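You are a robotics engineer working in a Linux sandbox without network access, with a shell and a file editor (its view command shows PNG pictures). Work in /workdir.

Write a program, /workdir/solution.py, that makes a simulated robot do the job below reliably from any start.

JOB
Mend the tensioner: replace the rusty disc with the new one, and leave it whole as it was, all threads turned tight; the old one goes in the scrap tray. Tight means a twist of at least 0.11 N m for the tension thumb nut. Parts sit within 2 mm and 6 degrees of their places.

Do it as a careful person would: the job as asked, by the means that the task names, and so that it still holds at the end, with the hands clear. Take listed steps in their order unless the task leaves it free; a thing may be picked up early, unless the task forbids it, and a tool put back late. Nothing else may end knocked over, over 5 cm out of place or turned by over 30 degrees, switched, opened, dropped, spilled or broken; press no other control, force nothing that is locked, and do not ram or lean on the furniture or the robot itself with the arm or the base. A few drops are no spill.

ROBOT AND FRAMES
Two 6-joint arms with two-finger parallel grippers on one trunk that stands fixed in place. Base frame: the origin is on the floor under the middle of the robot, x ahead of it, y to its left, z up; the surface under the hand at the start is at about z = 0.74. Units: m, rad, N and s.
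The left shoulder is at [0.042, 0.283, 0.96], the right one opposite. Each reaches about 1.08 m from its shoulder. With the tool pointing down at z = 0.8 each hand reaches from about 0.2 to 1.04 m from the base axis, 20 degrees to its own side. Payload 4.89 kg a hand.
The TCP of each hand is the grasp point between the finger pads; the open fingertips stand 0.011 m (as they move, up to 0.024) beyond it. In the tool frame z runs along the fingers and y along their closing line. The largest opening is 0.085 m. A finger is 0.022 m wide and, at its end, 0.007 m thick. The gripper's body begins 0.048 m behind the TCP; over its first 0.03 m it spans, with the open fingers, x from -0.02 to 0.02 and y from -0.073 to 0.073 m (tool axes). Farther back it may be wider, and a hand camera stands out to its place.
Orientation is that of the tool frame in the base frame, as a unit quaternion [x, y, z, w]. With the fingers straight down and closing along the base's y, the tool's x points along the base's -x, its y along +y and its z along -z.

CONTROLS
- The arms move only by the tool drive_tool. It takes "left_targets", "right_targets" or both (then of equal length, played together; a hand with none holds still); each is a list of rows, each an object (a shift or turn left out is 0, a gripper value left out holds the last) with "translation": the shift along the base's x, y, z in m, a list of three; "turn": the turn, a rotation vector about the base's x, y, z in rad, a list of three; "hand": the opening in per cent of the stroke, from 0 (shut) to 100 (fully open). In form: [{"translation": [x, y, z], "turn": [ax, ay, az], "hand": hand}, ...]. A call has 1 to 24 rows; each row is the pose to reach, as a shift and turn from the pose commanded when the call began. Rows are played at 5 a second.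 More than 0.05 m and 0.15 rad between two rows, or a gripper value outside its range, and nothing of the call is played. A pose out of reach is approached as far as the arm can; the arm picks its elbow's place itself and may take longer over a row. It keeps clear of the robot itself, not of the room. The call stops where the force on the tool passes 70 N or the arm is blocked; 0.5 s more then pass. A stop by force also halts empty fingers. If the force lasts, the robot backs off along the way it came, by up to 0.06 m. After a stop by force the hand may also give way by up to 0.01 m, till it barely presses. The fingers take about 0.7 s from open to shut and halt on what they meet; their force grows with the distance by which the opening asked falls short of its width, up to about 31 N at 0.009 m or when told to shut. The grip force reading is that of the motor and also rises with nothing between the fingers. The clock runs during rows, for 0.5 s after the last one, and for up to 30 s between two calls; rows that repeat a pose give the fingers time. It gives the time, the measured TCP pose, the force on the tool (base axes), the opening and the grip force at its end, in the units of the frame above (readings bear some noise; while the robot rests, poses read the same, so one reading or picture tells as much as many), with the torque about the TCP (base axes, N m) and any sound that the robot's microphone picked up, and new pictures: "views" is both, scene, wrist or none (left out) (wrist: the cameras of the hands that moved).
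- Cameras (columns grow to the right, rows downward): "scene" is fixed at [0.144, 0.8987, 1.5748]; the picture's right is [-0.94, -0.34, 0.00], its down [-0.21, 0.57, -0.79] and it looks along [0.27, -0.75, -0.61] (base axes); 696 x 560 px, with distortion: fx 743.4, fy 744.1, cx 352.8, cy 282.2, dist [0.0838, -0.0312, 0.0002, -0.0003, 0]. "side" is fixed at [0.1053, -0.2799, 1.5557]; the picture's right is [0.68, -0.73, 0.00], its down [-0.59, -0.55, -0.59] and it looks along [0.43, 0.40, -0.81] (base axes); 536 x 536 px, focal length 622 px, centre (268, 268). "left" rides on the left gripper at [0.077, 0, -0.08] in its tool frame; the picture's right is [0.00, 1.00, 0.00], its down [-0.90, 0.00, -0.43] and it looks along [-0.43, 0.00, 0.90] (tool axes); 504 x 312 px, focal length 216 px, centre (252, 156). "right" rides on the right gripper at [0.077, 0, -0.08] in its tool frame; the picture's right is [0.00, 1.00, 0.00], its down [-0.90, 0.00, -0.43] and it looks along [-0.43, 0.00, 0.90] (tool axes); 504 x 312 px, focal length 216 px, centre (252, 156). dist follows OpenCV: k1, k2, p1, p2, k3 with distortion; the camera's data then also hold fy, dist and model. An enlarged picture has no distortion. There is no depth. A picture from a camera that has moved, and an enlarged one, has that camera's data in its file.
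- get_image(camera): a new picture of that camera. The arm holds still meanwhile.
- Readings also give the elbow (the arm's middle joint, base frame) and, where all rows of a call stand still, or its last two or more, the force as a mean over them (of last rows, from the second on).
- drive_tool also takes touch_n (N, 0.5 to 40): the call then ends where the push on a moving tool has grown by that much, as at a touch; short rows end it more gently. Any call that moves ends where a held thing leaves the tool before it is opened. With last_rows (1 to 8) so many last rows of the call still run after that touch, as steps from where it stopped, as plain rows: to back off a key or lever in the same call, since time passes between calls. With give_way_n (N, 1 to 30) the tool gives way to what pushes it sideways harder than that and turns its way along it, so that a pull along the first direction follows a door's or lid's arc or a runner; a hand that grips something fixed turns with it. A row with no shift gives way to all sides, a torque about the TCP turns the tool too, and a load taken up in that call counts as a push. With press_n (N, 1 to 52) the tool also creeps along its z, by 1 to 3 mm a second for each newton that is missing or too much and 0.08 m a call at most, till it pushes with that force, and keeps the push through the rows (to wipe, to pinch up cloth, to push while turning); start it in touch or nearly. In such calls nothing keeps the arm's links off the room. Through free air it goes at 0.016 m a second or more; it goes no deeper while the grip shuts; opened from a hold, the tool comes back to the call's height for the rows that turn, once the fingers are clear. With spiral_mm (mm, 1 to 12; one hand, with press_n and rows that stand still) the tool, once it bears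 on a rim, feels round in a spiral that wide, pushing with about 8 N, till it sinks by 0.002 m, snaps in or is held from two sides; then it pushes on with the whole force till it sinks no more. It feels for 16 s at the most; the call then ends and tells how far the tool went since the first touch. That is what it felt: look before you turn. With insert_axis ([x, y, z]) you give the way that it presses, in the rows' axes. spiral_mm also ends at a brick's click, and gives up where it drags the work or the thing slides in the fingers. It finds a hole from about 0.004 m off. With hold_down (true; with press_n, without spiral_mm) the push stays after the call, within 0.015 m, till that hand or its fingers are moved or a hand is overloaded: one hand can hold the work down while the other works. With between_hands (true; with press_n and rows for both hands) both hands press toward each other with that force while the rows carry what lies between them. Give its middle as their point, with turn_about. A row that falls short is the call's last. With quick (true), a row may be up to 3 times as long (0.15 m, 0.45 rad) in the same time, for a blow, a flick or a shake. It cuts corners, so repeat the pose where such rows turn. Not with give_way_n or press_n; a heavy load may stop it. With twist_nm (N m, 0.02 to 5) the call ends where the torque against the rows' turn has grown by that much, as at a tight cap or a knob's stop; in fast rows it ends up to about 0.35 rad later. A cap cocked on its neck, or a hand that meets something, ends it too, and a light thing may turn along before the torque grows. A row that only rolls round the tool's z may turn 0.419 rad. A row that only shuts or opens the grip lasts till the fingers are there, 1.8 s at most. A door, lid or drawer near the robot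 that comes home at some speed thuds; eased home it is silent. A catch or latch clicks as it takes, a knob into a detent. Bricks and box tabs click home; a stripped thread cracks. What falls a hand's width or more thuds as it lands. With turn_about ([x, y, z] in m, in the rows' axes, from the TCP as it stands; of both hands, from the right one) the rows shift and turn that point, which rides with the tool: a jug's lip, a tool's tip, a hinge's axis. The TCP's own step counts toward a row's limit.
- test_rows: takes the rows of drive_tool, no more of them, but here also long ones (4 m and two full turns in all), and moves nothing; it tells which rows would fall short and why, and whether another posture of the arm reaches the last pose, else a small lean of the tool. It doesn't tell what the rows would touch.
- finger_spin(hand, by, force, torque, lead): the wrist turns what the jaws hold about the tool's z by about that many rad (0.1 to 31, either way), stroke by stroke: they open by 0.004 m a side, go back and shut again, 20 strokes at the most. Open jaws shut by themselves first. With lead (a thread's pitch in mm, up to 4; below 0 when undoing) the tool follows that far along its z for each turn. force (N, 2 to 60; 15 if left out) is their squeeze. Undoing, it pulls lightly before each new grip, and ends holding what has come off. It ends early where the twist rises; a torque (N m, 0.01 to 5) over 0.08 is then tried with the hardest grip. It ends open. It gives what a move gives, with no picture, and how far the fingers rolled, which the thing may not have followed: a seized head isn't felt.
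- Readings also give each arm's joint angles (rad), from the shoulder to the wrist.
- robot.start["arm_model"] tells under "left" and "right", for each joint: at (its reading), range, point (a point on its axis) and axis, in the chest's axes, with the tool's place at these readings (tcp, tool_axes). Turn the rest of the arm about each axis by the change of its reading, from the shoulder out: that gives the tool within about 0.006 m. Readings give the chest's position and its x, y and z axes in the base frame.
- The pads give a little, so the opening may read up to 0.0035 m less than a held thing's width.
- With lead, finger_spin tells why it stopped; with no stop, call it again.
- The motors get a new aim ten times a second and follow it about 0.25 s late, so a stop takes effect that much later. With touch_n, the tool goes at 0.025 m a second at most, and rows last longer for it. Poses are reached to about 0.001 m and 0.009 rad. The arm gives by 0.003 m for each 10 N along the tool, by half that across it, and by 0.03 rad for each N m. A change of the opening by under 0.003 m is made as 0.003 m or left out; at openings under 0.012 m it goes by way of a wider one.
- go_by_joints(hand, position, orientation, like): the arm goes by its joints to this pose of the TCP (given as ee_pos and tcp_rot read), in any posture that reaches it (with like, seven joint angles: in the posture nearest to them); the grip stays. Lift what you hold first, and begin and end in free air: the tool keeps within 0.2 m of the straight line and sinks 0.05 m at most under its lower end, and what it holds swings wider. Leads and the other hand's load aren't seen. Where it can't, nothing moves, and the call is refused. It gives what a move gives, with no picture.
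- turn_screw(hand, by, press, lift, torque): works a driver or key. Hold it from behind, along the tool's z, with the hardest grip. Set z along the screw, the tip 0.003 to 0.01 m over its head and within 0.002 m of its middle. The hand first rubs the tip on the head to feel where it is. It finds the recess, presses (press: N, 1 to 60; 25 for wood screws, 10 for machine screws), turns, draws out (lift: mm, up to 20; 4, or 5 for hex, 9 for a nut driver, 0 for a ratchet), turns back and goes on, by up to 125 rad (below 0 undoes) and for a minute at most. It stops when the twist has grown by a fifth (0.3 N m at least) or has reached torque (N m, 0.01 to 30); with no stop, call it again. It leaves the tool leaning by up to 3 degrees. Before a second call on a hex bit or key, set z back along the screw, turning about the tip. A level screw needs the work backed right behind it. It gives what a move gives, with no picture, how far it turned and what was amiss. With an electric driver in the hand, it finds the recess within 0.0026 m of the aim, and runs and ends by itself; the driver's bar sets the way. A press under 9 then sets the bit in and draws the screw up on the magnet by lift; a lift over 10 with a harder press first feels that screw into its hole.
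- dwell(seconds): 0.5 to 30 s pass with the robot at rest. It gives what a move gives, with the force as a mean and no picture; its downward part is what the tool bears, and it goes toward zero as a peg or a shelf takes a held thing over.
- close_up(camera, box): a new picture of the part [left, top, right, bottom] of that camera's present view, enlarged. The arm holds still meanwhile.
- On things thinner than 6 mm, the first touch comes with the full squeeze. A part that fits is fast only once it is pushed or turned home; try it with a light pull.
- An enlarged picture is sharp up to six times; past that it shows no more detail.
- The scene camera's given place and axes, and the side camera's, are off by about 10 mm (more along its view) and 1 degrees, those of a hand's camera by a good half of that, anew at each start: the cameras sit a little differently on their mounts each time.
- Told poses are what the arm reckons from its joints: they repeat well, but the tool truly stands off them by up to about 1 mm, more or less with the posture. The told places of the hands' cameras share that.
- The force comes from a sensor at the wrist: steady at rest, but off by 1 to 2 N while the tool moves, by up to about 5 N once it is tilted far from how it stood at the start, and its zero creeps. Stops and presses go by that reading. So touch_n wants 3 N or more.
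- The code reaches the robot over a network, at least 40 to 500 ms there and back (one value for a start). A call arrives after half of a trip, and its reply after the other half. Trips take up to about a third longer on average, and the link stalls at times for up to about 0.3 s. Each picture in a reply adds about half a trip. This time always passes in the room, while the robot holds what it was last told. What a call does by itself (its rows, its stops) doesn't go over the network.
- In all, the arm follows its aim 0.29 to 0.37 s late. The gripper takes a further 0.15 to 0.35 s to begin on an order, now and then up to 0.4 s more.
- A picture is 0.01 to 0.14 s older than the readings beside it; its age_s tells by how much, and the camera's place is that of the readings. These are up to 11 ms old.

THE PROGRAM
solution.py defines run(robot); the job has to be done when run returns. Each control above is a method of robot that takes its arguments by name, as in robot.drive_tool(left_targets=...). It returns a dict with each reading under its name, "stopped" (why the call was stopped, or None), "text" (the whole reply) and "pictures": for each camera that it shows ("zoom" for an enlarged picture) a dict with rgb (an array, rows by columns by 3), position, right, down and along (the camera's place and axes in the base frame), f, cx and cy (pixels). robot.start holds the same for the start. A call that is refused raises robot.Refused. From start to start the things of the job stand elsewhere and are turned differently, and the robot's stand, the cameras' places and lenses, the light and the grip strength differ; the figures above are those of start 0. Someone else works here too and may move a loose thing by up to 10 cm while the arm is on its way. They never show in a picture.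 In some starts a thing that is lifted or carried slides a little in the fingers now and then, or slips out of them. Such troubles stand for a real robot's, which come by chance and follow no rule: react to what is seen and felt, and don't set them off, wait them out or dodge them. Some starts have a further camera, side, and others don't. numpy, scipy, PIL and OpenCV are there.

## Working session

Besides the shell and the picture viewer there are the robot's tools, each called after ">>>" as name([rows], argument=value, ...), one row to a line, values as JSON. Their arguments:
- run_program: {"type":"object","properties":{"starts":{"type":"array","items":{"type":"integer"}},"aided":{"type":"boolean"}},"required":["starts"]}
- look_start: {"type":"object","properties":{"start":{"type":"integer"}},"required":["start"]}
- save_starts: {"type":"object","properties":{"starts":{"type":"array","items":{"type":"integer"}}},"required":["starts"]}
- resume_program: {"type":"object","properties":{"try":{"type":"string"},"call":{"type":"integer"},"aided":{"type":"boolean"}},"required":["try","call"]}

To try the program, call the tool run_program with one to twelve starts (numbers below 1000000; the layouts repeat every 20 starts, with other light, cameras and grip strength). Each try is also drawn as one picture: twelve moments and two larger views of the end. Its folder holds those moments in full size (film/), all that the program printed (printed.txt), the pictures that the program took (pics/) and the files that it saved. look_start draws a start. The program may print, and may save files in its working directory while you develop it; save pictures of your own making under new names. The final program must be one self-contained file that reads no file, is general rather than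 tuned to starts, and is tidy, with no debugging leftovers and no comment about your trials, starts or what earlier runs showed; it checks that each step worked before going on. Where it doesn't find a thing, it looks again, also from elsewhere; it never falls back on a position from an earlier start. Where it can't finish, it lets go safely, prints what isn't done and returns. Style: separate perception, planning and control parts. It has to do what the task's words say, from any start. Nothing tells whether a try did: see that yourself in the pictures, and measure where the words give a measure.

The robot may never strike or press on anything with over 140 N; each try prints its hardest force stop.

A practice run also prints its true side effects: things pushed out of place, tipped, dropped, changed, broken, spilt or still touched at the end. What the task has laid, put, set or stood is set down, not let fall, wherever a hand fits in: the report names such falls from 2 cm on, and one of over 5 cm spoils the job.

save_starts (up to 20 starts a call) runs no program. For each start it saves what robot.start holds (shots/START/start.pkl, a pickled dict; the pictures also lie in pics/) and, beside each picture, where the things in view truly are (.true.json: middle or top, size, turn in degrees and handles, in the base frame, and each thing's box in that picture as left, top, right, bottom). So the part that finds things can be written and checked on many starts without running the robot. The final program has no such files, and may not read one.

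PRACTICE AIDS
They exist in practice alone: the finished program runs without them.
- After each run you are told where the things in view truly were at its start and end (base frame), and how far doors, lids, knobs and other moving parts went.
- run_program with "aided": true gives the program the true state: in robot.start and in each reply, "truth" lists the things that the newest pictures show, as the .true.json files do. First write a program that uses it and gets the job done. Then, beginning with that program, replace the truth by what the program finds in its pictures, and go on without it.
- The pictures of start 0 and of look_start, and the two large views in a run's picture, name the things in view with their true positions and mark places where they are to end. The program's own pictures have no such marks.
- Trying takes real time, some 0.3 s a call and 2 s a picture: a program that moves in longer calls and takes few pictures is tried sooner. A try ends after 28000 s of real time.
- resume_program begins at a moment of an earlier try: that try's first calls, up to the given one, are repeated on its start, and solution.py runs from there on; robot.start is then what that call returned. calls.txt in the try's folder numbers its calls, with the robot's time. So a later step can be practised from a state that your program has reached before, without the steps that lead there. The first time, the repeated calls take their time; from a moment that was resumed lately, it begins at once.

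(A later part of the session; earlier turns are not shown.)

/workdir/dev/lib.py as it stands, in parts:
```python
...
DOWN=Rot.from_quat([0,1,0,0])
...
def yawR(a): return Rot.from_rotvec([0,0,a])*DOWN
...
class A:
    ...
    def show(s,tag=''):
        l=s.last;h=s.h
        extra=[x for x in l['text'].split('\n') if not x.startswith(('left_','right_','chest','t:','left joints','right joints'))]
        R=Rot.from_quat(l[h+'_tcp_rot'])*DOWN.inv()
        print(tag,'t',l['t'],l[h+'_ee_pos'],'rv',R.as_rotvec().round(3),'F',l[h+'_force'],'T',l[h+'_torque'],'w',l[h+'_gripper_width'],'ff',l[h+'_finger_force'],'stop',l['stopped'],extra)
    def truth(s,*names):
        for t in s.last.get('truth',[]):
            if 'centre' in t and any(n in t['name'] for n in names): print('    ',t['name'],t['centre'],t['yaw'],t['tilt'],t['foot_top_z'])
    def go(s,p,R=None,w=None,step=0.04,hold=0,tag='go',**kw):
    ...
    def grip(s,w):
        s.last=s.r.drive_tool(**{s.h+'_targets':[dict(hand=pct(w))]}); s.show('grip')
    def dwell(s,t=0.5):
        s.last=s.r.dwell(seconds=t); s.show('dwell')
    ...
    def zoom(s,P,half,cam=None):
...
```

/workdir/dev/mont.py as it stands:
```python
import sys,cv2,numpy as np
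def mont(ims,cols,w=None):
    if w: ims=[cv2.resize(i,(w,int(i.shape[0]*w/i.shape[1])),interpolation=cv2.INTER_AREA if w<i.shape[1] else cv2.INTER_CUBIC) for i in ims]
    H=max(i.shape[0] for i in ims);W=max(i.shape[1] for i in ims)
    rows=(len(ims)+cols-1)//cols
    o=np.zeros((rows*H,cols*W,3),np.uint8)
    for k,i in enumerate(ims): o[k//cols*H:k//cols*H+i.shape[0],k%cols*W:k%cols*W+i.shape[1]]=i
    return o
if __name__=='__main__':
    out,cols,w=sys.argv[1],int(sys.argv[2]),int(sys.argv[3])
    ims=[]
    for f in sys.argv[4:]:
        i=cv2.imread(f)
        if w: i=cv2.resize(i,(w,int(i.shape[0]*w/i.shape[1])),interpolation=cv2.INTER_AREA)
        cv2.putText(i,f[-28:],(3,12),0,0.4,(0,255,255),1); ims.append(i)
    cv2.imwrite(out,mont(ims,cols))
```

View /workdir/dev/m1.png

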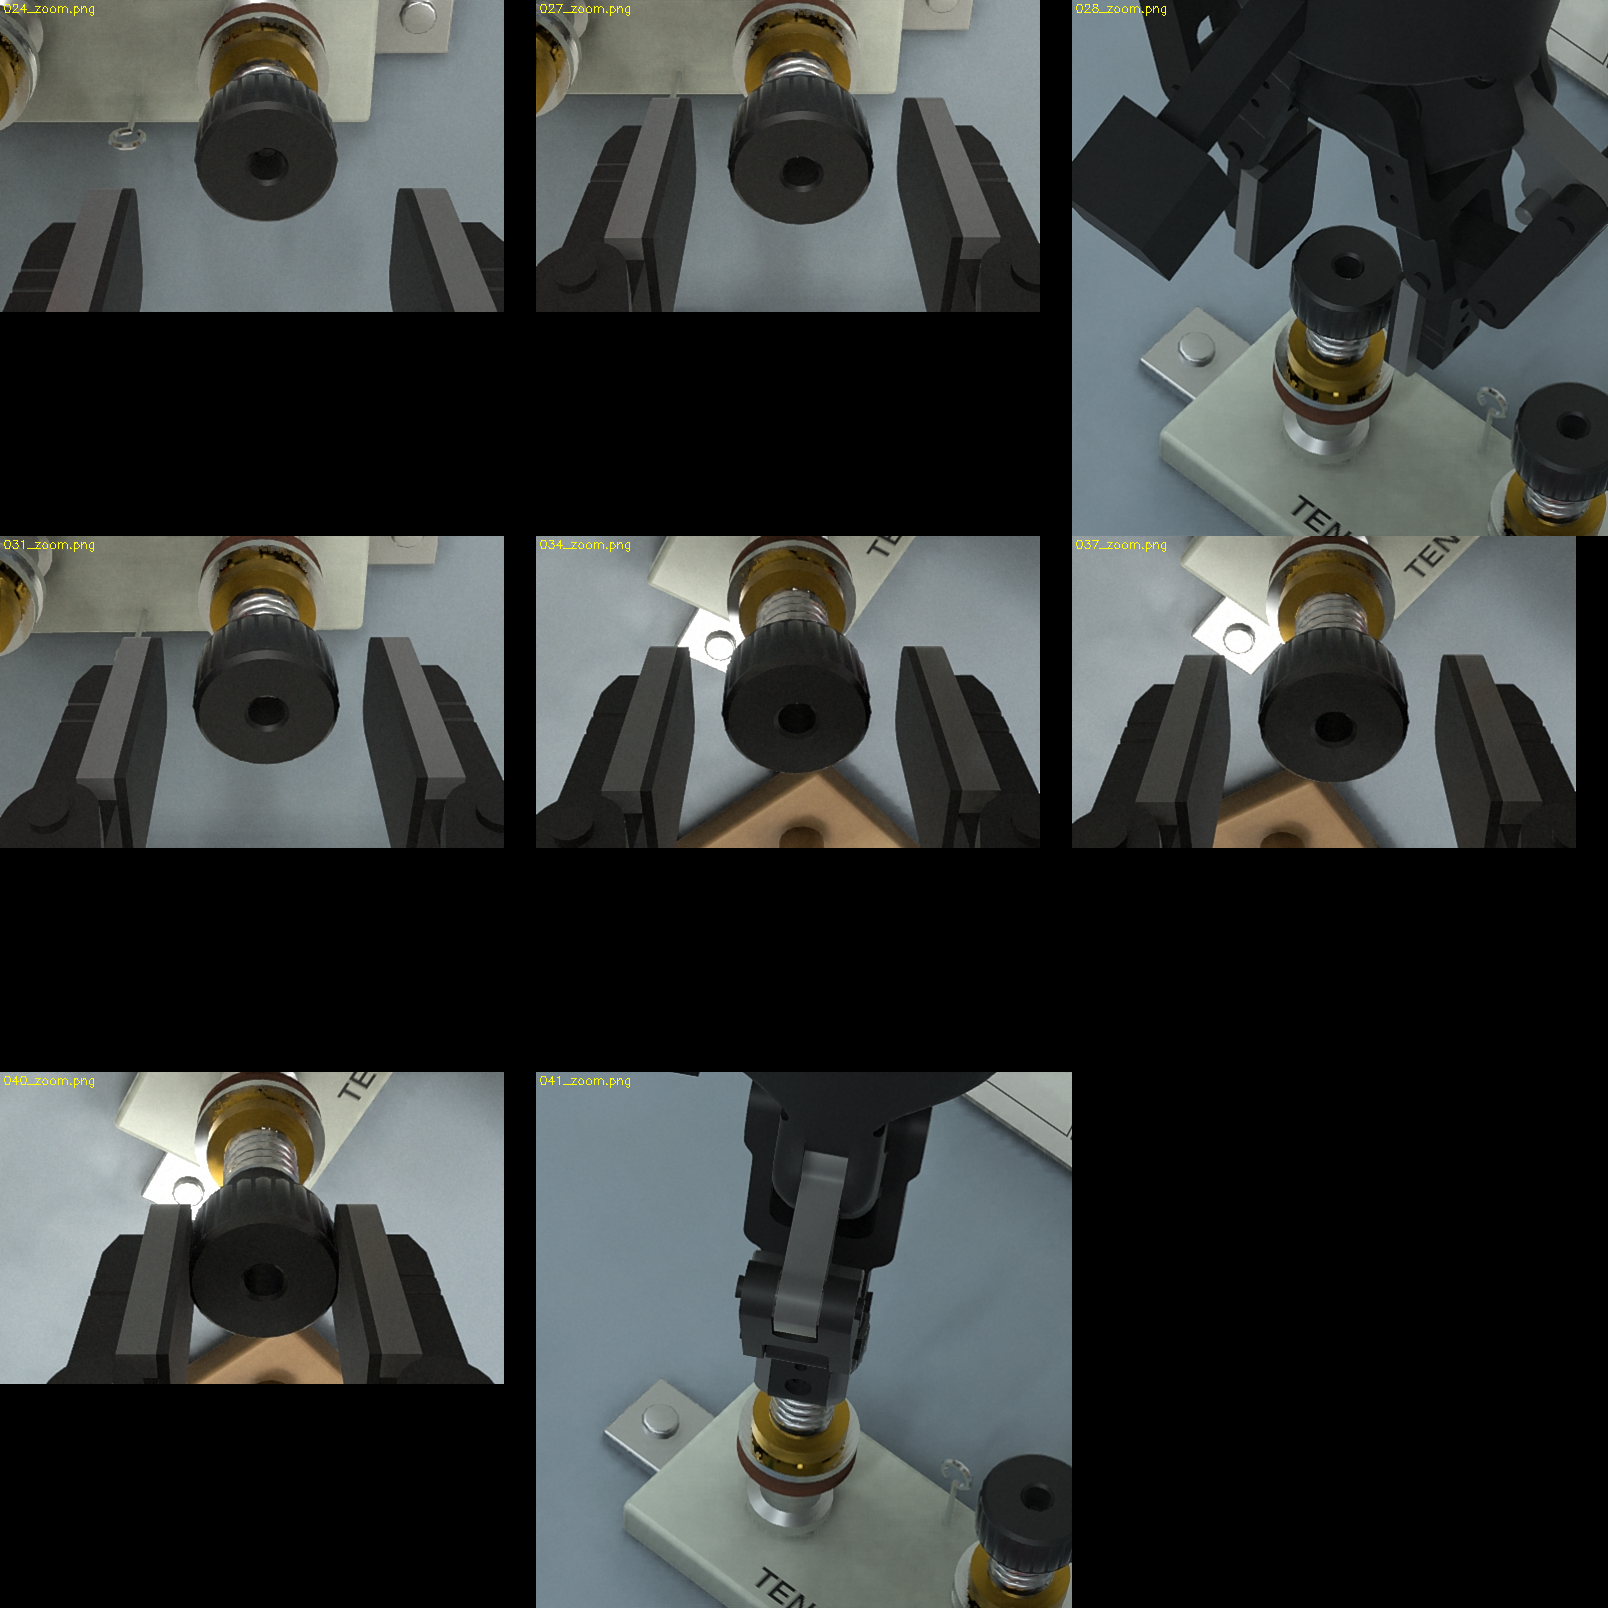

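```bash
cd /workdir; cat >> dev/lib.py <<'E'
    def fine(s,p,R=None,tol=0.0002):
        p=np.array(p,float)
        s.go(p,R,hold=1)
        for k in range(3):
            e=p-np.array(s.last[s.h+'_ee_pos'])
            if np.abs(e).max()<=tol: break
            s.last=s.r.drive_tool(**{s.h+'_targets':[dict(translation=list(e))]*2}); s.show(' fix')
        s.p=p
E
cat > solution.py <<'E'
import sys,time; sys.path.insert(0,'/workdir/dev')
from lib import *
def run(robot):
    t0=time.time()
    a=A(robot,'left'); 
    a.cams=pickle.load(open('/workdir/shots/0/start.pkl','rb'))['pictures']
    S=np.array([0.565,0.014,0]); th=np.radians(-110)
    ex=np.array([np.cos(th),np.sin(th),0]);ey=np.array([-np.sin(th),np.cos(th),0])
    D=np.array([0.458,0.129,0]); B=D-0.046*ex+0.023*ey
    pegs=[B+ex*x+ey*y for x,y in((-0.046,-0.023),(0,0.023),(0,-0.023),(0.046,0.023))]
    Z=lambda z:np.array([0,0,z]); T=0.0232
    RP=yawR(th+np.pi/2+np.pi/4)
    def held(): a.zoom(a.p-Z(0.018),0.022)
    a.go(a.p+Z(0.02),step=0.01); a.go(a.p,DOWN,hold=1); held(); a.zoom(S+Z(0.81),0.02); a.zoom(S+Z(0.81),0.02,'side')
    def park(i,zt):
        a.go(pegs[i]+Z(0.86),RP); a.fine(pegs[i]+Z(zt+0.014)); a.zoom(pegs[i]+Z(0.772),0.022)
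        a.go(pegs[i]+Z(zt-0.004),step=0.002,touch_n=3); a.dwell(); a.zoom(pegs[i]+Z(0.772),0.022)
        a.grip(a.last['left_gripper_width']+0.01); a.zoom(pegs[i]+Z(0.772),0.022); a.go(a.p+Z(0.04),hold=1); a.zoom(pegs[i]+Z(0.772),0.022); a.truth('nut','spring','washer','disc')
        a.go(pegs[i]+Z(0.86))
    def pick(zt,w):
        a.go(S+Z(0.87),DOWN,w=w+0.01,hold=1); a.zoom(S+Z(zt),0.025)
        a.fine(S+Z(zt+T)); a.zoom(S+Z(zt),0.022); a.grip(0); held()
        a.go(S+Z(0.86),step=0.01,hold=1); held(); a.zoom(S+Z(0.81),0.03,'side')
    park(0,0.762+0.004+T)
    pick(0.793,0.016); park(1,0.762+0.002+T)
    pick(0.7858,0.024); park(2,0.762+0.0008+T)
    pick(0.7805,0.030); park(3,0.762+T)
    pick(0.772,0.030)
    a.zoom(S+Z(0.80),0.03)
    a.go([0.442,-0.093,0.86]); a.go([0.442,-0.093,0.78],hold=1); a.go([0.442,-0.093,0.76],step=0.002,touch_n=3); a.grip(0.04); a.go([0.442,-0.093,0.86],hold=1); a.zoom([0.442,-0.093,0.745],0.05)
    a.go(S+Z(0.86),hold=1); a.zoom(S+Z(0.80),0.025);a.zoom(S+Z(0.795),0.03,'side'); a.zoom(S+Z(0.795),0.03,'scene')
    a.go(S+[0.077,0,0.85],hold=1); a.zoom(S+Z(0.80),0.025)
    a.go(B+[0.077,0,0.85],hold=1); a.zoom(B+Z(0.76),0.07); a.truth('nut','spring','washer','disc')
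    print('real',time.time()-t0)
E
```

```text
(no output)
```

>>> resume_program(try="003_start0", call=30, aided=true)

```text
start 0: the program ran to its end; ended at 345 s after 123 calls; force stops 0; side effects: none; picture: runs/004_start0/film.png
truly, at the start (base frame, m): disc middle [0.458, 0.129, 0.764], turned -110.0 degrees; disc middle [0.565, 0.014, 0.783], turned -90.0 degrees; release washer middle [0.565, 0.014, 0.788], turned -90.0 degrees; tension spring middle [0.565, 0.014, 0.8], turned -90.0 degrees; disc middle [0.565, -0.054, 0.778], turned -90.0 degrees; disc middle [0.565, -0.054, 0.783], turned -90.0 degrees; release washer middle [0.565, -0.054, 0.788], turned -90.0 degrees; tension spring middle [0.565, -0.054, 0.8], turned -90.0 degrees; tension thumb nut middle [0.565, 0.014, 0.816], turned -90.0 degrees; tension thumb nut middle [0.565, -0.054, 0.816], turned -90.0 degrees; rusty disc middle [0.565, 0.014, 0.778], turned -90.0 degrees; scrap tray top [0.442, -0.093, 0.744], turned 179.0 degrees; peg block middle [0.496, 0.164, 0.755], turned -110.0 degrees; scrap tray middle [0.442, -0.093, 0.751], turned 179.0 degrees; eyelet anvil middle [0.51, -0.335, 0.76], turned -90.0 degrees; die spring middle [0.605, -0.365, 0.762], turned -90.0 degrees
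truly, at the end (base frame, m): disc middle [0.458, 0.13, 0.764], turned -110.0 degrees; disc middle [0.502, 0.113, 0.764], turned -65.0 degrees; release washer middle [0.474, 0.172, 0.765], turned -65.0 degrees; tension spring middle [0.517, 0.155, 0.771], turned -65.0 degrees; disc middle [0.565, -0.054, 0.778], turned -90.0 degrees; disc middle [0.565, -0.054, 0.783], turned -90.0 degrees; release washer middle [0.565, -0.054, 0.788], turned -90.0 degrees; tension spring middle [0.565, -0.054, 0.8], turned -90.0 degrees; tension thumb nut middle [0.489, 0.215, 0.769], turned -65.0 degrees; tension thumb nut middle [0.565, -0.054, 0.816], turned -90.0 degrees; rusty disc middle [0.442, -0.093, 0.746], turned -90.0 degrees; scrap tray top [0.442, -0.093, 0.744], turned 179.0 degrees; peg block middle [0.496, 0.164, 0.755], turned -110.0 degrees; leaflet middle [0.803, 0.031, 0.873], turned -92.0 degrees; scrap tray middle [0.442, -0.093, 0.751], turned 179.0 degrees; eyelet anvil middle [0.51, -0.415, 0.76], turned -90.0 degrees
2] w 0.0396 ff 0.0 stop None []
 fix t 327.2 [0.5649, 0.0145, 0.7953] rv [0.006 0.004 0.006] F [-0.4, 0.6, 0.1] T [-0.09, -0.06, -0.01] w 0.0396 ff 0.2 stop None []
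grip t 328.6 [0.5649, 0.0145, 0.7954] rv [0.006 0.004 0.006] F [-0.8, 0.8, 0.3] T [-0.1, -0.11, -0.01] w 0.03 ff 31.0 stop None []
go t 331.0 [0.5645, 0.0147, 0.8605] rv [0.006 0.006 0.006] F [-0.6, 0.2, -0.5] T [-0.03, -0.11, -0.03] w 0.03 ff 30.6 stop None []
go t 333.0 [0.4407, -0.0932, 0.86] rv [0.006 0.004 0.006] F [-0.3, 0.8, -0.4] T [-0.11, -0.05, -0.02] w 0.03 ff 30.2 stop None []
go t 334.3 [0.4416, -0.0927, 0.7802] rv [0.006 0.004 0.006] F [-0.6, 0.7, 0.6] T [-0.09, -0.1, -0.01] w 0.03 ff 30.9 stop None []
go t 336.9 [0.442, -0.0925, 0.7671] rv [0.006 0.004 0.006] F [-0.1, 0.5, 1.1] T [-0.09, -0.05, -0.02] w 0.03 ff 30.7 stop stopped in row 10 (left hand): the force on the tool changed by as much as was asked; the commanded pose now lies on the row's line, as far along as the tool got ["stopped in row 10 (left hand): the force on the tool changed by as much as was asked; the commanded pose now lies on the row's line, as far along as the tool got"]
grip t 338.2 [0.4419, -0.0925, 0.7671] rv [0.006 0.004 0.006] F [-0.6, 0.8, 0.5] T [-0.11, -0.08, -0.02] w 0.0396 ff 0.1 stop None []
go t 339.7 [0.4416, -0.0931, 0.8602] rv [0.006 0.004 0.006] F [-0.8, 0.4, -0.1] T [-0.06, -0.14, -0.03] w 0.0396 ff 0.0 stop None []
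go t 341.7 [0.5648, 0.0137, 0.86] rv [0.004 0.006 0.006] F [-0.6, 0.2, 0.3] T [-0.05, -0.11, -0.02] w 0.0396 ff 0.0 stop None []
go t 343.3 [0.6413, 0.0143, 0.8498] rv [0.006 0.006 0.006] F [-0.7, 0.8, 0.2] T [-0.13, -0.11, -0.04] w 0.0396 ff 0.0 stop None []
go t 345.3 [0.5717, 0.1645, 0.8502] rv [0.    0.002 0.006] F [-0.5, 0.2, 0.3] T [-0.03, -0.1, -0.02] w 0.0396 ff 0.1 stop None []
     disc [0.458, 0.13, 0.764] -110.0 0 [0.762, 0.766]
     disc [0.502, 0.113, 0.764] -65.0 180 [0.762, 0.766]
     release washer [0.474, 0.172, 0.765] -65.0 0 [0.762, 0.768]
     tension spring [0.517, 0.155, 0.771] -65.0 0 [0.762, 0.78]
     disc [0.565, -0.054, 0.778] -90.0 0 [0.776, 0.78]
     disc [0.565, -0.054, 0.783] -90.0 180 [0.78, 0.785]
     release washer [0.565, -0.054, 0.788] -90.0 0 [0.785, 0.791]
     tension spring [0.565, -0.054, 0.8] -90.0 0 [0.791, 0.809]
     tension thumb nut [0.489, 0.215, 0.769] -65.0 0 [0.762, 0.776]
     tension thumb nut [0.565, -0.054, 0.816] -90.0 0 [0.809, 0.823]
     rusty disc [0.442, -0.093, 0.746] -90.0 0 [0.744, 0.748]
real 146.98710656166077
```

```bash
cd /workdir; ls runs; cut -c1-170 runs/004*/printed.txt | grep -v -- '-0.054'
```

```text
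002_start0
003_start0
004_start0
go t 232.0 [0.5649, 0.0143, 0.8673] rv [ 0.002 -0.     2.084] F [-0.7, 0.5, -0.2] T [-0.07, -0.13, -0.01] w 0.026 ff 30.7 stop None []
go t 235.9 [0.5646, 0.0144, 0.8674] rv [-0.002  0.     0.004] F [-0.7, 0.2, -0.5] T [-0.03, -0.11, -0.01] w 0.026 ff 30.1 stop None []
go t 238.1 [0.4891, 0.2157, 0.8603] rv [-0.002 -0.004  0.438] F [-0.6, 0.8, -0.2] T [-0.1, -0.1, -0.01] w 0.026 ff 30.7 stop None []
go t 239.4 [0.4891, 0.2154, 0.8033] rv [-0.002 -0.004  0.438] F [-0.4, 0.9, 0.3] T [-0.15, -0.08, 0.0] w 0.026 ff 30.7 stop None []
 fix t 240.5 [0.4891, 0.2154, 0.8034] rv [-0.002 -0.004  0.438] F [-0.6, 0.7, 0.3] T [-0.11, -0.11, 0.0] w 0.026 ff 30.6 stop None []
 fix t 241.6 [0.4903, 0.2158, 0.8034] rv [ 0.    -0.004  0.438] F [-0.3, 0.2, -0.1] T [-0.05, -0.07, 0.0] w 0.026 ff 31.0 stop None []
 fix t 242.7 [0.4891, 0.2155, 0.8025] rv [ 0.    -0.004  0.438] F [-0.4, 0.7, -0.3] T [-0.11, -0.08, 0.0] w 0.026 ff 30.4 stop None []
go t 245.3 [0.4891, 0.2153, 0.7896] rv [ 0.    -0.004  0.438] F [-0.4, 0.7, 0.6] T [-0.1, -0.1, -0.01] w 0.026 ff 30.9 stop stopped in row 10 (left hand): the force on th
dwell t 246.4 [0.4891, 0.2153, 0.7896] rv [ 0.    -0.004  0.438] F [-0.6, 0.4, 0.5] T [-0.06, -0.1, 0.0] w 0.026 ff 31.3 stop None []
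grip t 247.8 [0.4891, 0.2153, 0.7896] rv [ 0.    -0.004  0.438] F [-0.8, 0.4, 0.5] T [-0.06, -0.13, -0.01] w 0.036 ff 0.0 stop None []
go t 249.2 [0.4894, 0.2152, 0.8298] rv [-0.002  0.002  0.438] F [-0.5, 0.9, -0.2] T [-0.13, -0.09, -0.02] w 0.036 ff 0.1 stop None []
     disc [0.459, 0.13, 0.764] -110.0 0 [0.762, 0.766]
     disc [0.565, 0.014, 0.783] -90.0 180 [0.78, 0.785]
     release washer [0.565, 0.014, 0.788] -90.0 0 [0.785, 0.791]
     tension spring [0.565, 0.014, 0.8] -90.0 0 [0.791, 0.809]
     tension thumb nut [0.489, 0.215, 0.769] -65.0 0 [0.762, 0.776]
     rusty disc [0.565, 0.014, 0.778] -90.0 0 [0.776, 0.78]
go t 250.2 [0.4894, 0.2153, 0.8601] rv [-0.004  0.002  0.438] F [-0.7, 0.6, -0.5] T [-0.09, -0.11, -0.02] w 0.036 ff 0.1 stop None []
go t 252.3 [0.5648, 0.0138, 0.8694] rv [ 0.     0.006 -0.002] F [-0.5, 0.8, -0.1] T [-0.12, -0.09, -0.01] w 0.026 ff 0.1 stop None []
go t 253.7 [0.5652, 0.0139, 0.8163] rv [-0.002  0.004 -0.002] F [-0.9, 0.6, 0.5] T [-0.08, -0.14, -0.01] w 0.026 ff 0.1 stop None []
 fix t 254.8 [0.5653, 0.0139, 0.8165] rv [-0.002  0.004 -0.002] F [-0.7, 0.4, 0.1] T [-0.06, -0.12, 0.0] w 0.026 ff 0.0 stop None []
 fix t 255.9 [0.5651, 0.0139, 0.8151] rv [-0.002  0.004 -0.002] F [-0.6, 0.4, 0.2] T [-0.05, -0.12, 0.0] w 0.026 ff 0.1 stop None []
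 fix t 257.0 [0.5649, 0.0147, 0.8164] rv [-0.002  0.004 -0.002] F [-0.8, 0.9, -0.2] T [-0.12, -0.14, 0.0] w 0.026 ff 0.0 stop None []
grip t 258.4 [0.5649, 0.0147, 0.8164] rv [-0.002  0.004 -0.002] F [-0.6, 0.6, 0.1] T [-0.09, -0.11, 0.0] w 0.016 ff 30.9 stop None []
go t 260.4 [0.5644, 0.0146, 0.8609] rv [-0.002  0.004 -0.002] F [-0.7, 0.3, 0.0] T [-0.04, -0.11, -0.02] w 0.016 ff 30.7 stop None []
go t 262.1 [0.5166, 0.1564, 0.8603] rv [-0.004  0.006  0.438] F [-0.4, 0.4, 0.0] T [-0.05, -0.07, -0.01] w 0.016 ff 30.5 stop None []
go t 263.4 [0.5165, 0.1568, 0.8017] rv [-0.002  0.004  0.436] F [-0.7, 0.5, 0.1] T [-0.07, -0.12, -0.01] w 0.016 ff 31.0 stop None []
 fix t 264.5 [0.5166, 0.1569, 0.8018] rv [-0.002  0.004  0.436] F [-0.9, 0.2, 0.1] T [-0.02, -0.16, -0.01] w 0.016 ff 31.1 stop None []
 fix t 265.6 [0.5177, 0.1564, 0.8004] rv [-0.002  0.004  0.436] F [-0.6, 0.7, 0.3] T [-0.09, -0.1, 0.01] w 0.016 ff 30.9 stop None []
 fix t 266.7 [0.5171, 0.156, 0.8018] rv [-0.002  0.004  0.436] F [-0.5, 0.9, -0.1] T [-0.12, -0.1, -0.01] w 0.016 ff 30.6 stop None []
go t 268.8 [0.5168, 0.1558, 0.793] rv [-0.002  0.004  0.436] F [-0.5, 0.8, -0.3] T [-0.11, -0.07, -0.01] w 0.016 ff 30.8 stop stopped in row 7 (left hand): the force on t
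dwell t 269.9 [0.5168, 0.1558, 0.7932] rv [-0.002  0.004  0.436] F [-0.5, 0.8, 0.1] T [-0.11, -0.08, -0.01] w 0.016 ff 30.9 stop None []
grip t 271.3 [0.5168, 0.1558, 0.7932] rv [-0.002  0.004  0.436] F [-0.5, 0.5, 0.0] T [-0.07, -0.07, -0.02] w 0.026 ff 0.0 stop None []
go t 272.7 [0.517, 0.1557, 0.8329] rv [-0.002  0.004  0.436] F [-0.9, 0.1, -0.2] T [-0.02, -0.13, -0.02] w 0.026 ff 0.0 stop None []
     disc [0.458, 0.13, 0.764] -110.0 0 [0.762, 0.766]
     disc [0.565, 0.014, 0.783] -90.0 180 [0.78, 0.785]
     release washer [0.565, 0.014, 0.788] -90.0 0 [0.785, 0.791]
     tension spring [0.517, 0.155, 0.771] -65.0 0 [0.762, 0.78]
     tension thumb nut [0.489, 0.215, 0.769] -65.0 0 [0.762, 0.776]
     rusty disc [0.565, 0.014, 0.778] -90.0 0 [0.776, 0.78]
go t 273.7 [0.5168, 0.1566, 0.8602] rv [-0.002  0.004  0.436] F [-0.9, 0.7, -0.6] T [-0.1, -0.13, -0.01] w 0.026 ff 0.0 stop None []
go t 275.4 [0.5649, 0.0147, 0.87] rv [-0.006  0.004  0.   ] F [-0.6, 0.9, 0.1] T [-0.13, -0.1, -0.01] w 0.034 ff 0.1 stop None []
go t 276.8 [0.565, 0.0144, 0.8089] rv [-0.002 -0.002  0.002] F [-0.8, 0.2, 0.3] T [-0.02, -0.13, -0.01] w 0.034 ff 0.1 stop None []
 fix t 277.9 [0.565, 0.0138, 0.8089] rv [-0.002 -0.002  0.002] F [-0.6, 0.7, 0.2] T [-0.1, -0.08, -0.01] w 0.034 ff 0.0 stop None []
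 fix t 279.0 [0.5651, 0.0139, 0.809] rv [-0.002 -0.002  0.002] F [-0.7, 0.9, 0.3] T [-0.12, -0.1, -0.01] w 0.034 ff 0.0 stop None []
grip t 280.4 [0.5651, 0.0138, 0.809] rv [-0.002 -0.002  0.002] F [-0.8, 0.3, 0.4] T [-0.07, -0.12, -0.01] w 0.024 ff 30.5 stop None []
go t 282.6 [0.5649, 0.014, 0.8604] rv [-0.002 -0.002  0.002] F [-0.7, 0.4, -0.4] T [-0.06, -0.11, -0.02] w 0.024 ff 30.7 stop None []
go t 284.6 [0.4735, 0.1721, 0.8601] rv [ 0.    -0.002  0.436] F [-0.5, 0.3, -0.7] T [-0.03, -0.11, -0.02] w 0.024 ff 30.9 stop None []
go t 285.9 [0.4736, 0.1727, 0.8006] rv [ 0.    -0.002  0.436] F [-1.2, 0.2, -0.1] T [-0.03, -0.18, -0.01] w 0.024 ff 31.0 stop None []
 fix t 287.0 [0.4738, 0.172, 0.7994] rv [ 0.    -0.002  0.436] F [-0.9, 0.9, 0.4] T [-0.12, -0.15, -0.01] w 0.024 ff 30.4 stop None []
 fix t 288.1 [0.474, 0.1718, 0.8002] rv [ 0.    -0.002  0.436] F [-0.7, 1.0, -0.2] T [-0.13, -0.12, -0.02] w 0.024 ff 31.3 stop None []
 fix t 289.2 [0.4736, 0.1727, 0.8003] rv [ 0.    -0.002  0.436] F [-0.6, 0.7, -0.1] T [-0.09, -0.12, -0.01] w 0.024 ff 30.3 stop None []
go t 291.8 [0.474, 0.1725, 0.7862] rv [ 0.    -0.002  0.436] F [-0.8, 0.5, 0.9] T [-0.08, -0.16, -0.01] w 0.024 ff 30.3 stop stopped in row 10 (left hand): the force on t
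dwell t 292.9 [0.474, 0.1725, 0.7862] rv [ 0.    -0.002  0.436] F [-0.9, 0.6, 0.1] T [-0.09, -0.16, -0.01] w 0.024 ff 30.8 stop None []
grip t 294.3 [0.474, 0.1725, 0.7862] rv [ 0.    -0.002  0.436] F [-0.5, 0.6, 0.5] T [-0.09, -0.1, -0.01] w 0.0336 ff 0.0 stop None []
go t 295.7 [0.4733, 0.1723, 0.8263] rv [ 0.    -0.002  0.436] F [-0.5, 0.3, -0.4] T [-0.03, -0.09, -0.03] w 0.0336 ff 0.0 stop None []
     disc [0.458, 0.13, 0.764] -110.0 0 [0.762, 0.766]
     disc [0.565, 0.014, 0.783] -90.0 180 [0.78, 0.785]
     release washer [0.474, 0.172, 0.765] -65.0 0 [0.762, 0.768]
     tension spring [0.517, 0.155, 0.771] -65.0 0 [0.762, 0.78]
     tension thumb nut [0.489, 0.215, 0.769] -65.0 0 [0.762, 0.776]
     rusty disc [0.565, 0.014, 0.778] -90.0 0 [0.776, 0.78]
go t 296.7 [0.4734, 0.1725, 0.8602] rv [ 0.    -0.002  0.436] F [-0.7, 0.7, -0.7] T [-0.09, -0.09, -0.03] w 0.0336 ff 0.1 stop None []
go t 298.6 [0.5644, 0.0143, 0.8696] rv [-0.002  0.     0.004] F [-0.7, 0.8, -0.2] T [-0.12, -0.12, -0.02] w 0.0396 ff 0.1 stop None []
go t 300.0 [0.5644, 0.0139, 0.8039] rv [-0.002 -0.002  0.004] F [-0.9, 0.6, 0.1] T [-0.08, -0.14, 0.01] w 0.0396 ff 0.1 stop None []
 fix t 301.1 [0.5654, 0.0142, 0.8035] rv [-0.002 -0.002  0.004] F [-0.7, 0.6, 0.1] T [-0.09, -0.11, 0.0] w 0.0396 ff 0.0 stop None []
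 fix t 302.2 [0.5654, 0.0142, 0.8035] rv [-0.002 -0.002  0.004] F [-0.6, 0.9, 0.2] T [-0.13, -0.11, 0.0] w 0.0396 ff 0.1 stop None []
 fix t 303.3 [0.5639, 0.0134, 0.8034] rv [-0.002 -0.002  0.004] F [-1.0, 0.6, 0.0] T [-0.09, -0.16, -0.01] w 0.0396 ff 0.1 stop None []
grip t 304.7 [0.5639, 0.0135, 0.8036] rv [-0.002 -0.002  0.004] F [-0.7, 1.1, 0.1] T [-0.11, -0.12, -0.01] w 0.03 ff 31.0 stop None []
go t 306.9 [0.564, 0.0136, 0.8601] rv [-0.002 -0.002  0.004] F [-1.1, 0.6, -0.7] T [-0.09, -0.17, -0.03] w 0.03 ff 30.8 stop None []
go t 308.6 [0.5005, 0.1132, 0.86] rv [0.002 0.006 0.436] F [-0.1, 0.3, -0.2] T [-0.05, -0.05, -0.03] w 0.03 ff 30.8 stop None []
go t 309.9 [0.4998, 0.1132, 0.7996] rv [-0.004  0.     0.433] F [-1.0, 0.6, -0.2] T [-0.08, -0.15, -0.02] w 0.03 ff 31.0 stop None []
 fix t 311.1 [0.5019, 0.1129, 0.7993] rv [-0.004  0.     0.433] F [-1.0, 0.4, -0.3] T [-0.06, -0.15, -0.02] w 0.03 ff 30.6 stop None []
 fix t 312.2 [0.5016, 0.1138, 0.7993] rv [-0.004  0.     0.433] F [-0.3, 0.7, -0.2] T [-0.1, -0.06, -0.03] w 0.03 ff 30.7 stop None []
 fix t 313.3 [0.5007, 0.1135, 0.7993] rv [-0.004  0.     0.433] F [-0.8, 0.5, -0.2] T [-0.09, -0.11, -0.03] w 0.03 ff 31.1 stop None []
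go t 315.9 [0.5012, 0.1126, 0.785] rv [-0.004  0.     0.433] F [-0.8, 0.7, 1.1] T [-0.12, -0.13, -0.01] w 0.03 ff 30.5 stop stopped in row 10 (left hand): the force on th
dwell t 317.0 [0.5012, 0.1126, 0.785] rv [-0.004  0.     0.433] F [-0.9, 0.7, 0.4] T [-0.1, -0.15, -0.01] w 0.03 ff 31.0 stop None []
grip t 318.4 [0.5012, 0.1126, 0.785] rv [-0.004  0.     0.433] F [-0.5, 0.9, 0.7] T [-0.13, -0.1, -0.01] w 0.0396 ff 0.0 stop None []
go t 319.8 [0.5008, 0.1128, 0.8252] rv [-0.004  0.     0.433] F [-0.5, 0.4, -0.7] T [-0.08, -0.1, -0.04] w 0.0396 ff 0.0 stop None []
     disc [0.458, 0.13, 0.764] -110.0 0 [0.762, 0.766]
     disc [0.502, 0.113, 0.764] -65.0 180 [0.762, 0.766]
     release washer [0.474, 0.172, 0.765] -65.0 0 [0.762, 0.768]
     tension spring [0.517, 0.155, 0.771] -65.0 0 [0.762, 0.78]
     tension thumb nut [0.489, 0.215, 0.769] -65.0 0 [0.762, 0.776]
     rusty disc [0.565, 0.013, 0.778] -90.0 0 [0.776, 0.781]
go t 320.8 [0.5006, 0.1137, 0.8606] rv [-0.004  0.     0.433] F [-0.3, 0.9, -0.1] T [-0.12, -0.06, -0.02] w 0.0396 ff 0.1 stop None []
go t 322.5 [0.5646, 0.0139, 0.8702] rv [0.006 0.006 0.004] F [-0.6, 1.0, 0.2] T [-0.13, -0.09, -0.02] w 0.0396 ff 0.0 stop None []
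go t 323.9 [0.5649, 0.0147, 0.7951] rv [0.006 0.006 0.006] F [-0.3, 0.5, 0.4] T [-0.06, -0.08, -0.02] w 0.0396 ff 0.1 stop None []
 fix t 325.0 [0.5651, 0.0136, 0.7952] rv [0.006 0.006 0.006] F [-0.6, 0.6, 0.2] T [-0.08, -0.1, -0.02] w 0.0396 ff 0.1 stop None []
 fix t 326.1 [0.5652, 0.0137, 0.7953] rv [0.006 0.004 0.006] F [-0.4, 0.6, -0.1] T [-0.08, -0.09, -0.02] w 0.0396 ff 0.0 stop None []
 fix t 327.2 [0.5649, 0.0145, 0.7953] rv [0.006 0.004 0.006] F [-0.4, 0.6, 0.1] T [-0.09, -0.06, -0.01] w 0.0396 ff 0.2 stop None []
grip t 328.6 [0.5649, 0.0145, 0.7954] rv [0.006 0.004 0.006] F [-0.8, 0.8, 0.3] T [-0.1, -0.11, -0.01] w 0.03 ff 31.0 stop None []
go t 331.0 [0.5645, 0.0147, 0.8605] rv [0.006 0.006 0.006] F [-0.6, 0.2, -0.5] T [-0.03, -0.11, -0.03] w 0.03 ff 30.6 stop None []
go t 333.0 [0.4407, -0.0932, 0.86] rv [0.006 0.004 0.006] F [-0.3, 0.8, -0.4] T [-0.11, -0.05, -0.02] w 0.03 ff 30.2 stop None []
go t 334.3 [0.4416, -0.0927, 0.7802] rv [0.006 0.004 0.006] F [-0.6, 0.7, 0.6] T [-0.09, -0.1, -0.01] w 0.03 ff 30.9 stop None []
go t 336.9 [0.442, -0.0925, 0.7671] rv [0.006 0.004 0.006] F [-0.1, 0.5, 1.1] T [-0.09, -0.05, -0.02] w 0.03 ff 30.7 stop stopped in row 10 (left hand): the force on the 
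grip t 338.2 [0.4419, -0.0925, 0.7671] rv [0.006 0.004 0.006] F [-0.6, 0.8, 0.5] T [-0.11, -0.08, -0.02] w 0.0396 ff 0.1 stop None []
go t 339.7 [0.4416, -0.0931, 0.8602] rv [0.006 0.004 0.006] F [-0.8, 0.4, -0.1] T [-0.06, -0.14, -0.03] w 0.0396 ff 0.0 stop None []
go t 341.7 [0.5648, 0.0137, 0.86] rv [0.004 0.006 0.006] F [-0.6, 0.2, 0.3] T [-0.05, -0.11, -0.02] w 0.0396 ff 0.0 stop None []
go t 343.3 [0.6413, 0.0143, 0.8498] rv [0.006 0.006 0.006] F [-0.7, 0.8, 0.2] T [-0.13, -0.11, -0.04] w 0.0396 ff 0.0 stop None []
go t 345.3 [0.5717, 0.1645, 0.8502] rv [0.    0.002 0.006] F [-0.5, 0.2, 0.3] T [-0.03, -0.1, -0.02] w 0.0396 ff 0.1 stop None []
     disc [0.458, 0.13, 0.764] -110.0 0 [0.762, 0.766]
     disc [0.502, 0.113, 0.764] -65.0 180 [0.762, 0.766]
     release washer [0.474, 0.172, 0.765] -65.0 0 [0.762, 0.768]
     tension spring [0.517, 0.155, 0.771] -65.0 0 [0.762, 0.78]
     tension thumb nut [0.489, 0.215, 0.769] -65.0 0 [0.762, 0.776]
     rusty disc [0.442, -0.093, 0.746] -90.0 0 [0.744, 0.748]
real 146.98710656166077
```

```bash
cd /workdir/runs/004_start0/pics; ls *zoom.png | wc -l; f=($(ls *zoom.png)); python3 ../../../dev/mont.py ../../../dev/m1.png 4 420 ${f[@]:0:16}; python3 ../../../dev/mont.py ../../../dev/m2.png 4 420 ${f[@]:16:16};  python3 ../../../dev/mont.py ../../../dev/m3.png 4 420 ${f[@]:32:16}
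```

```text
46
```

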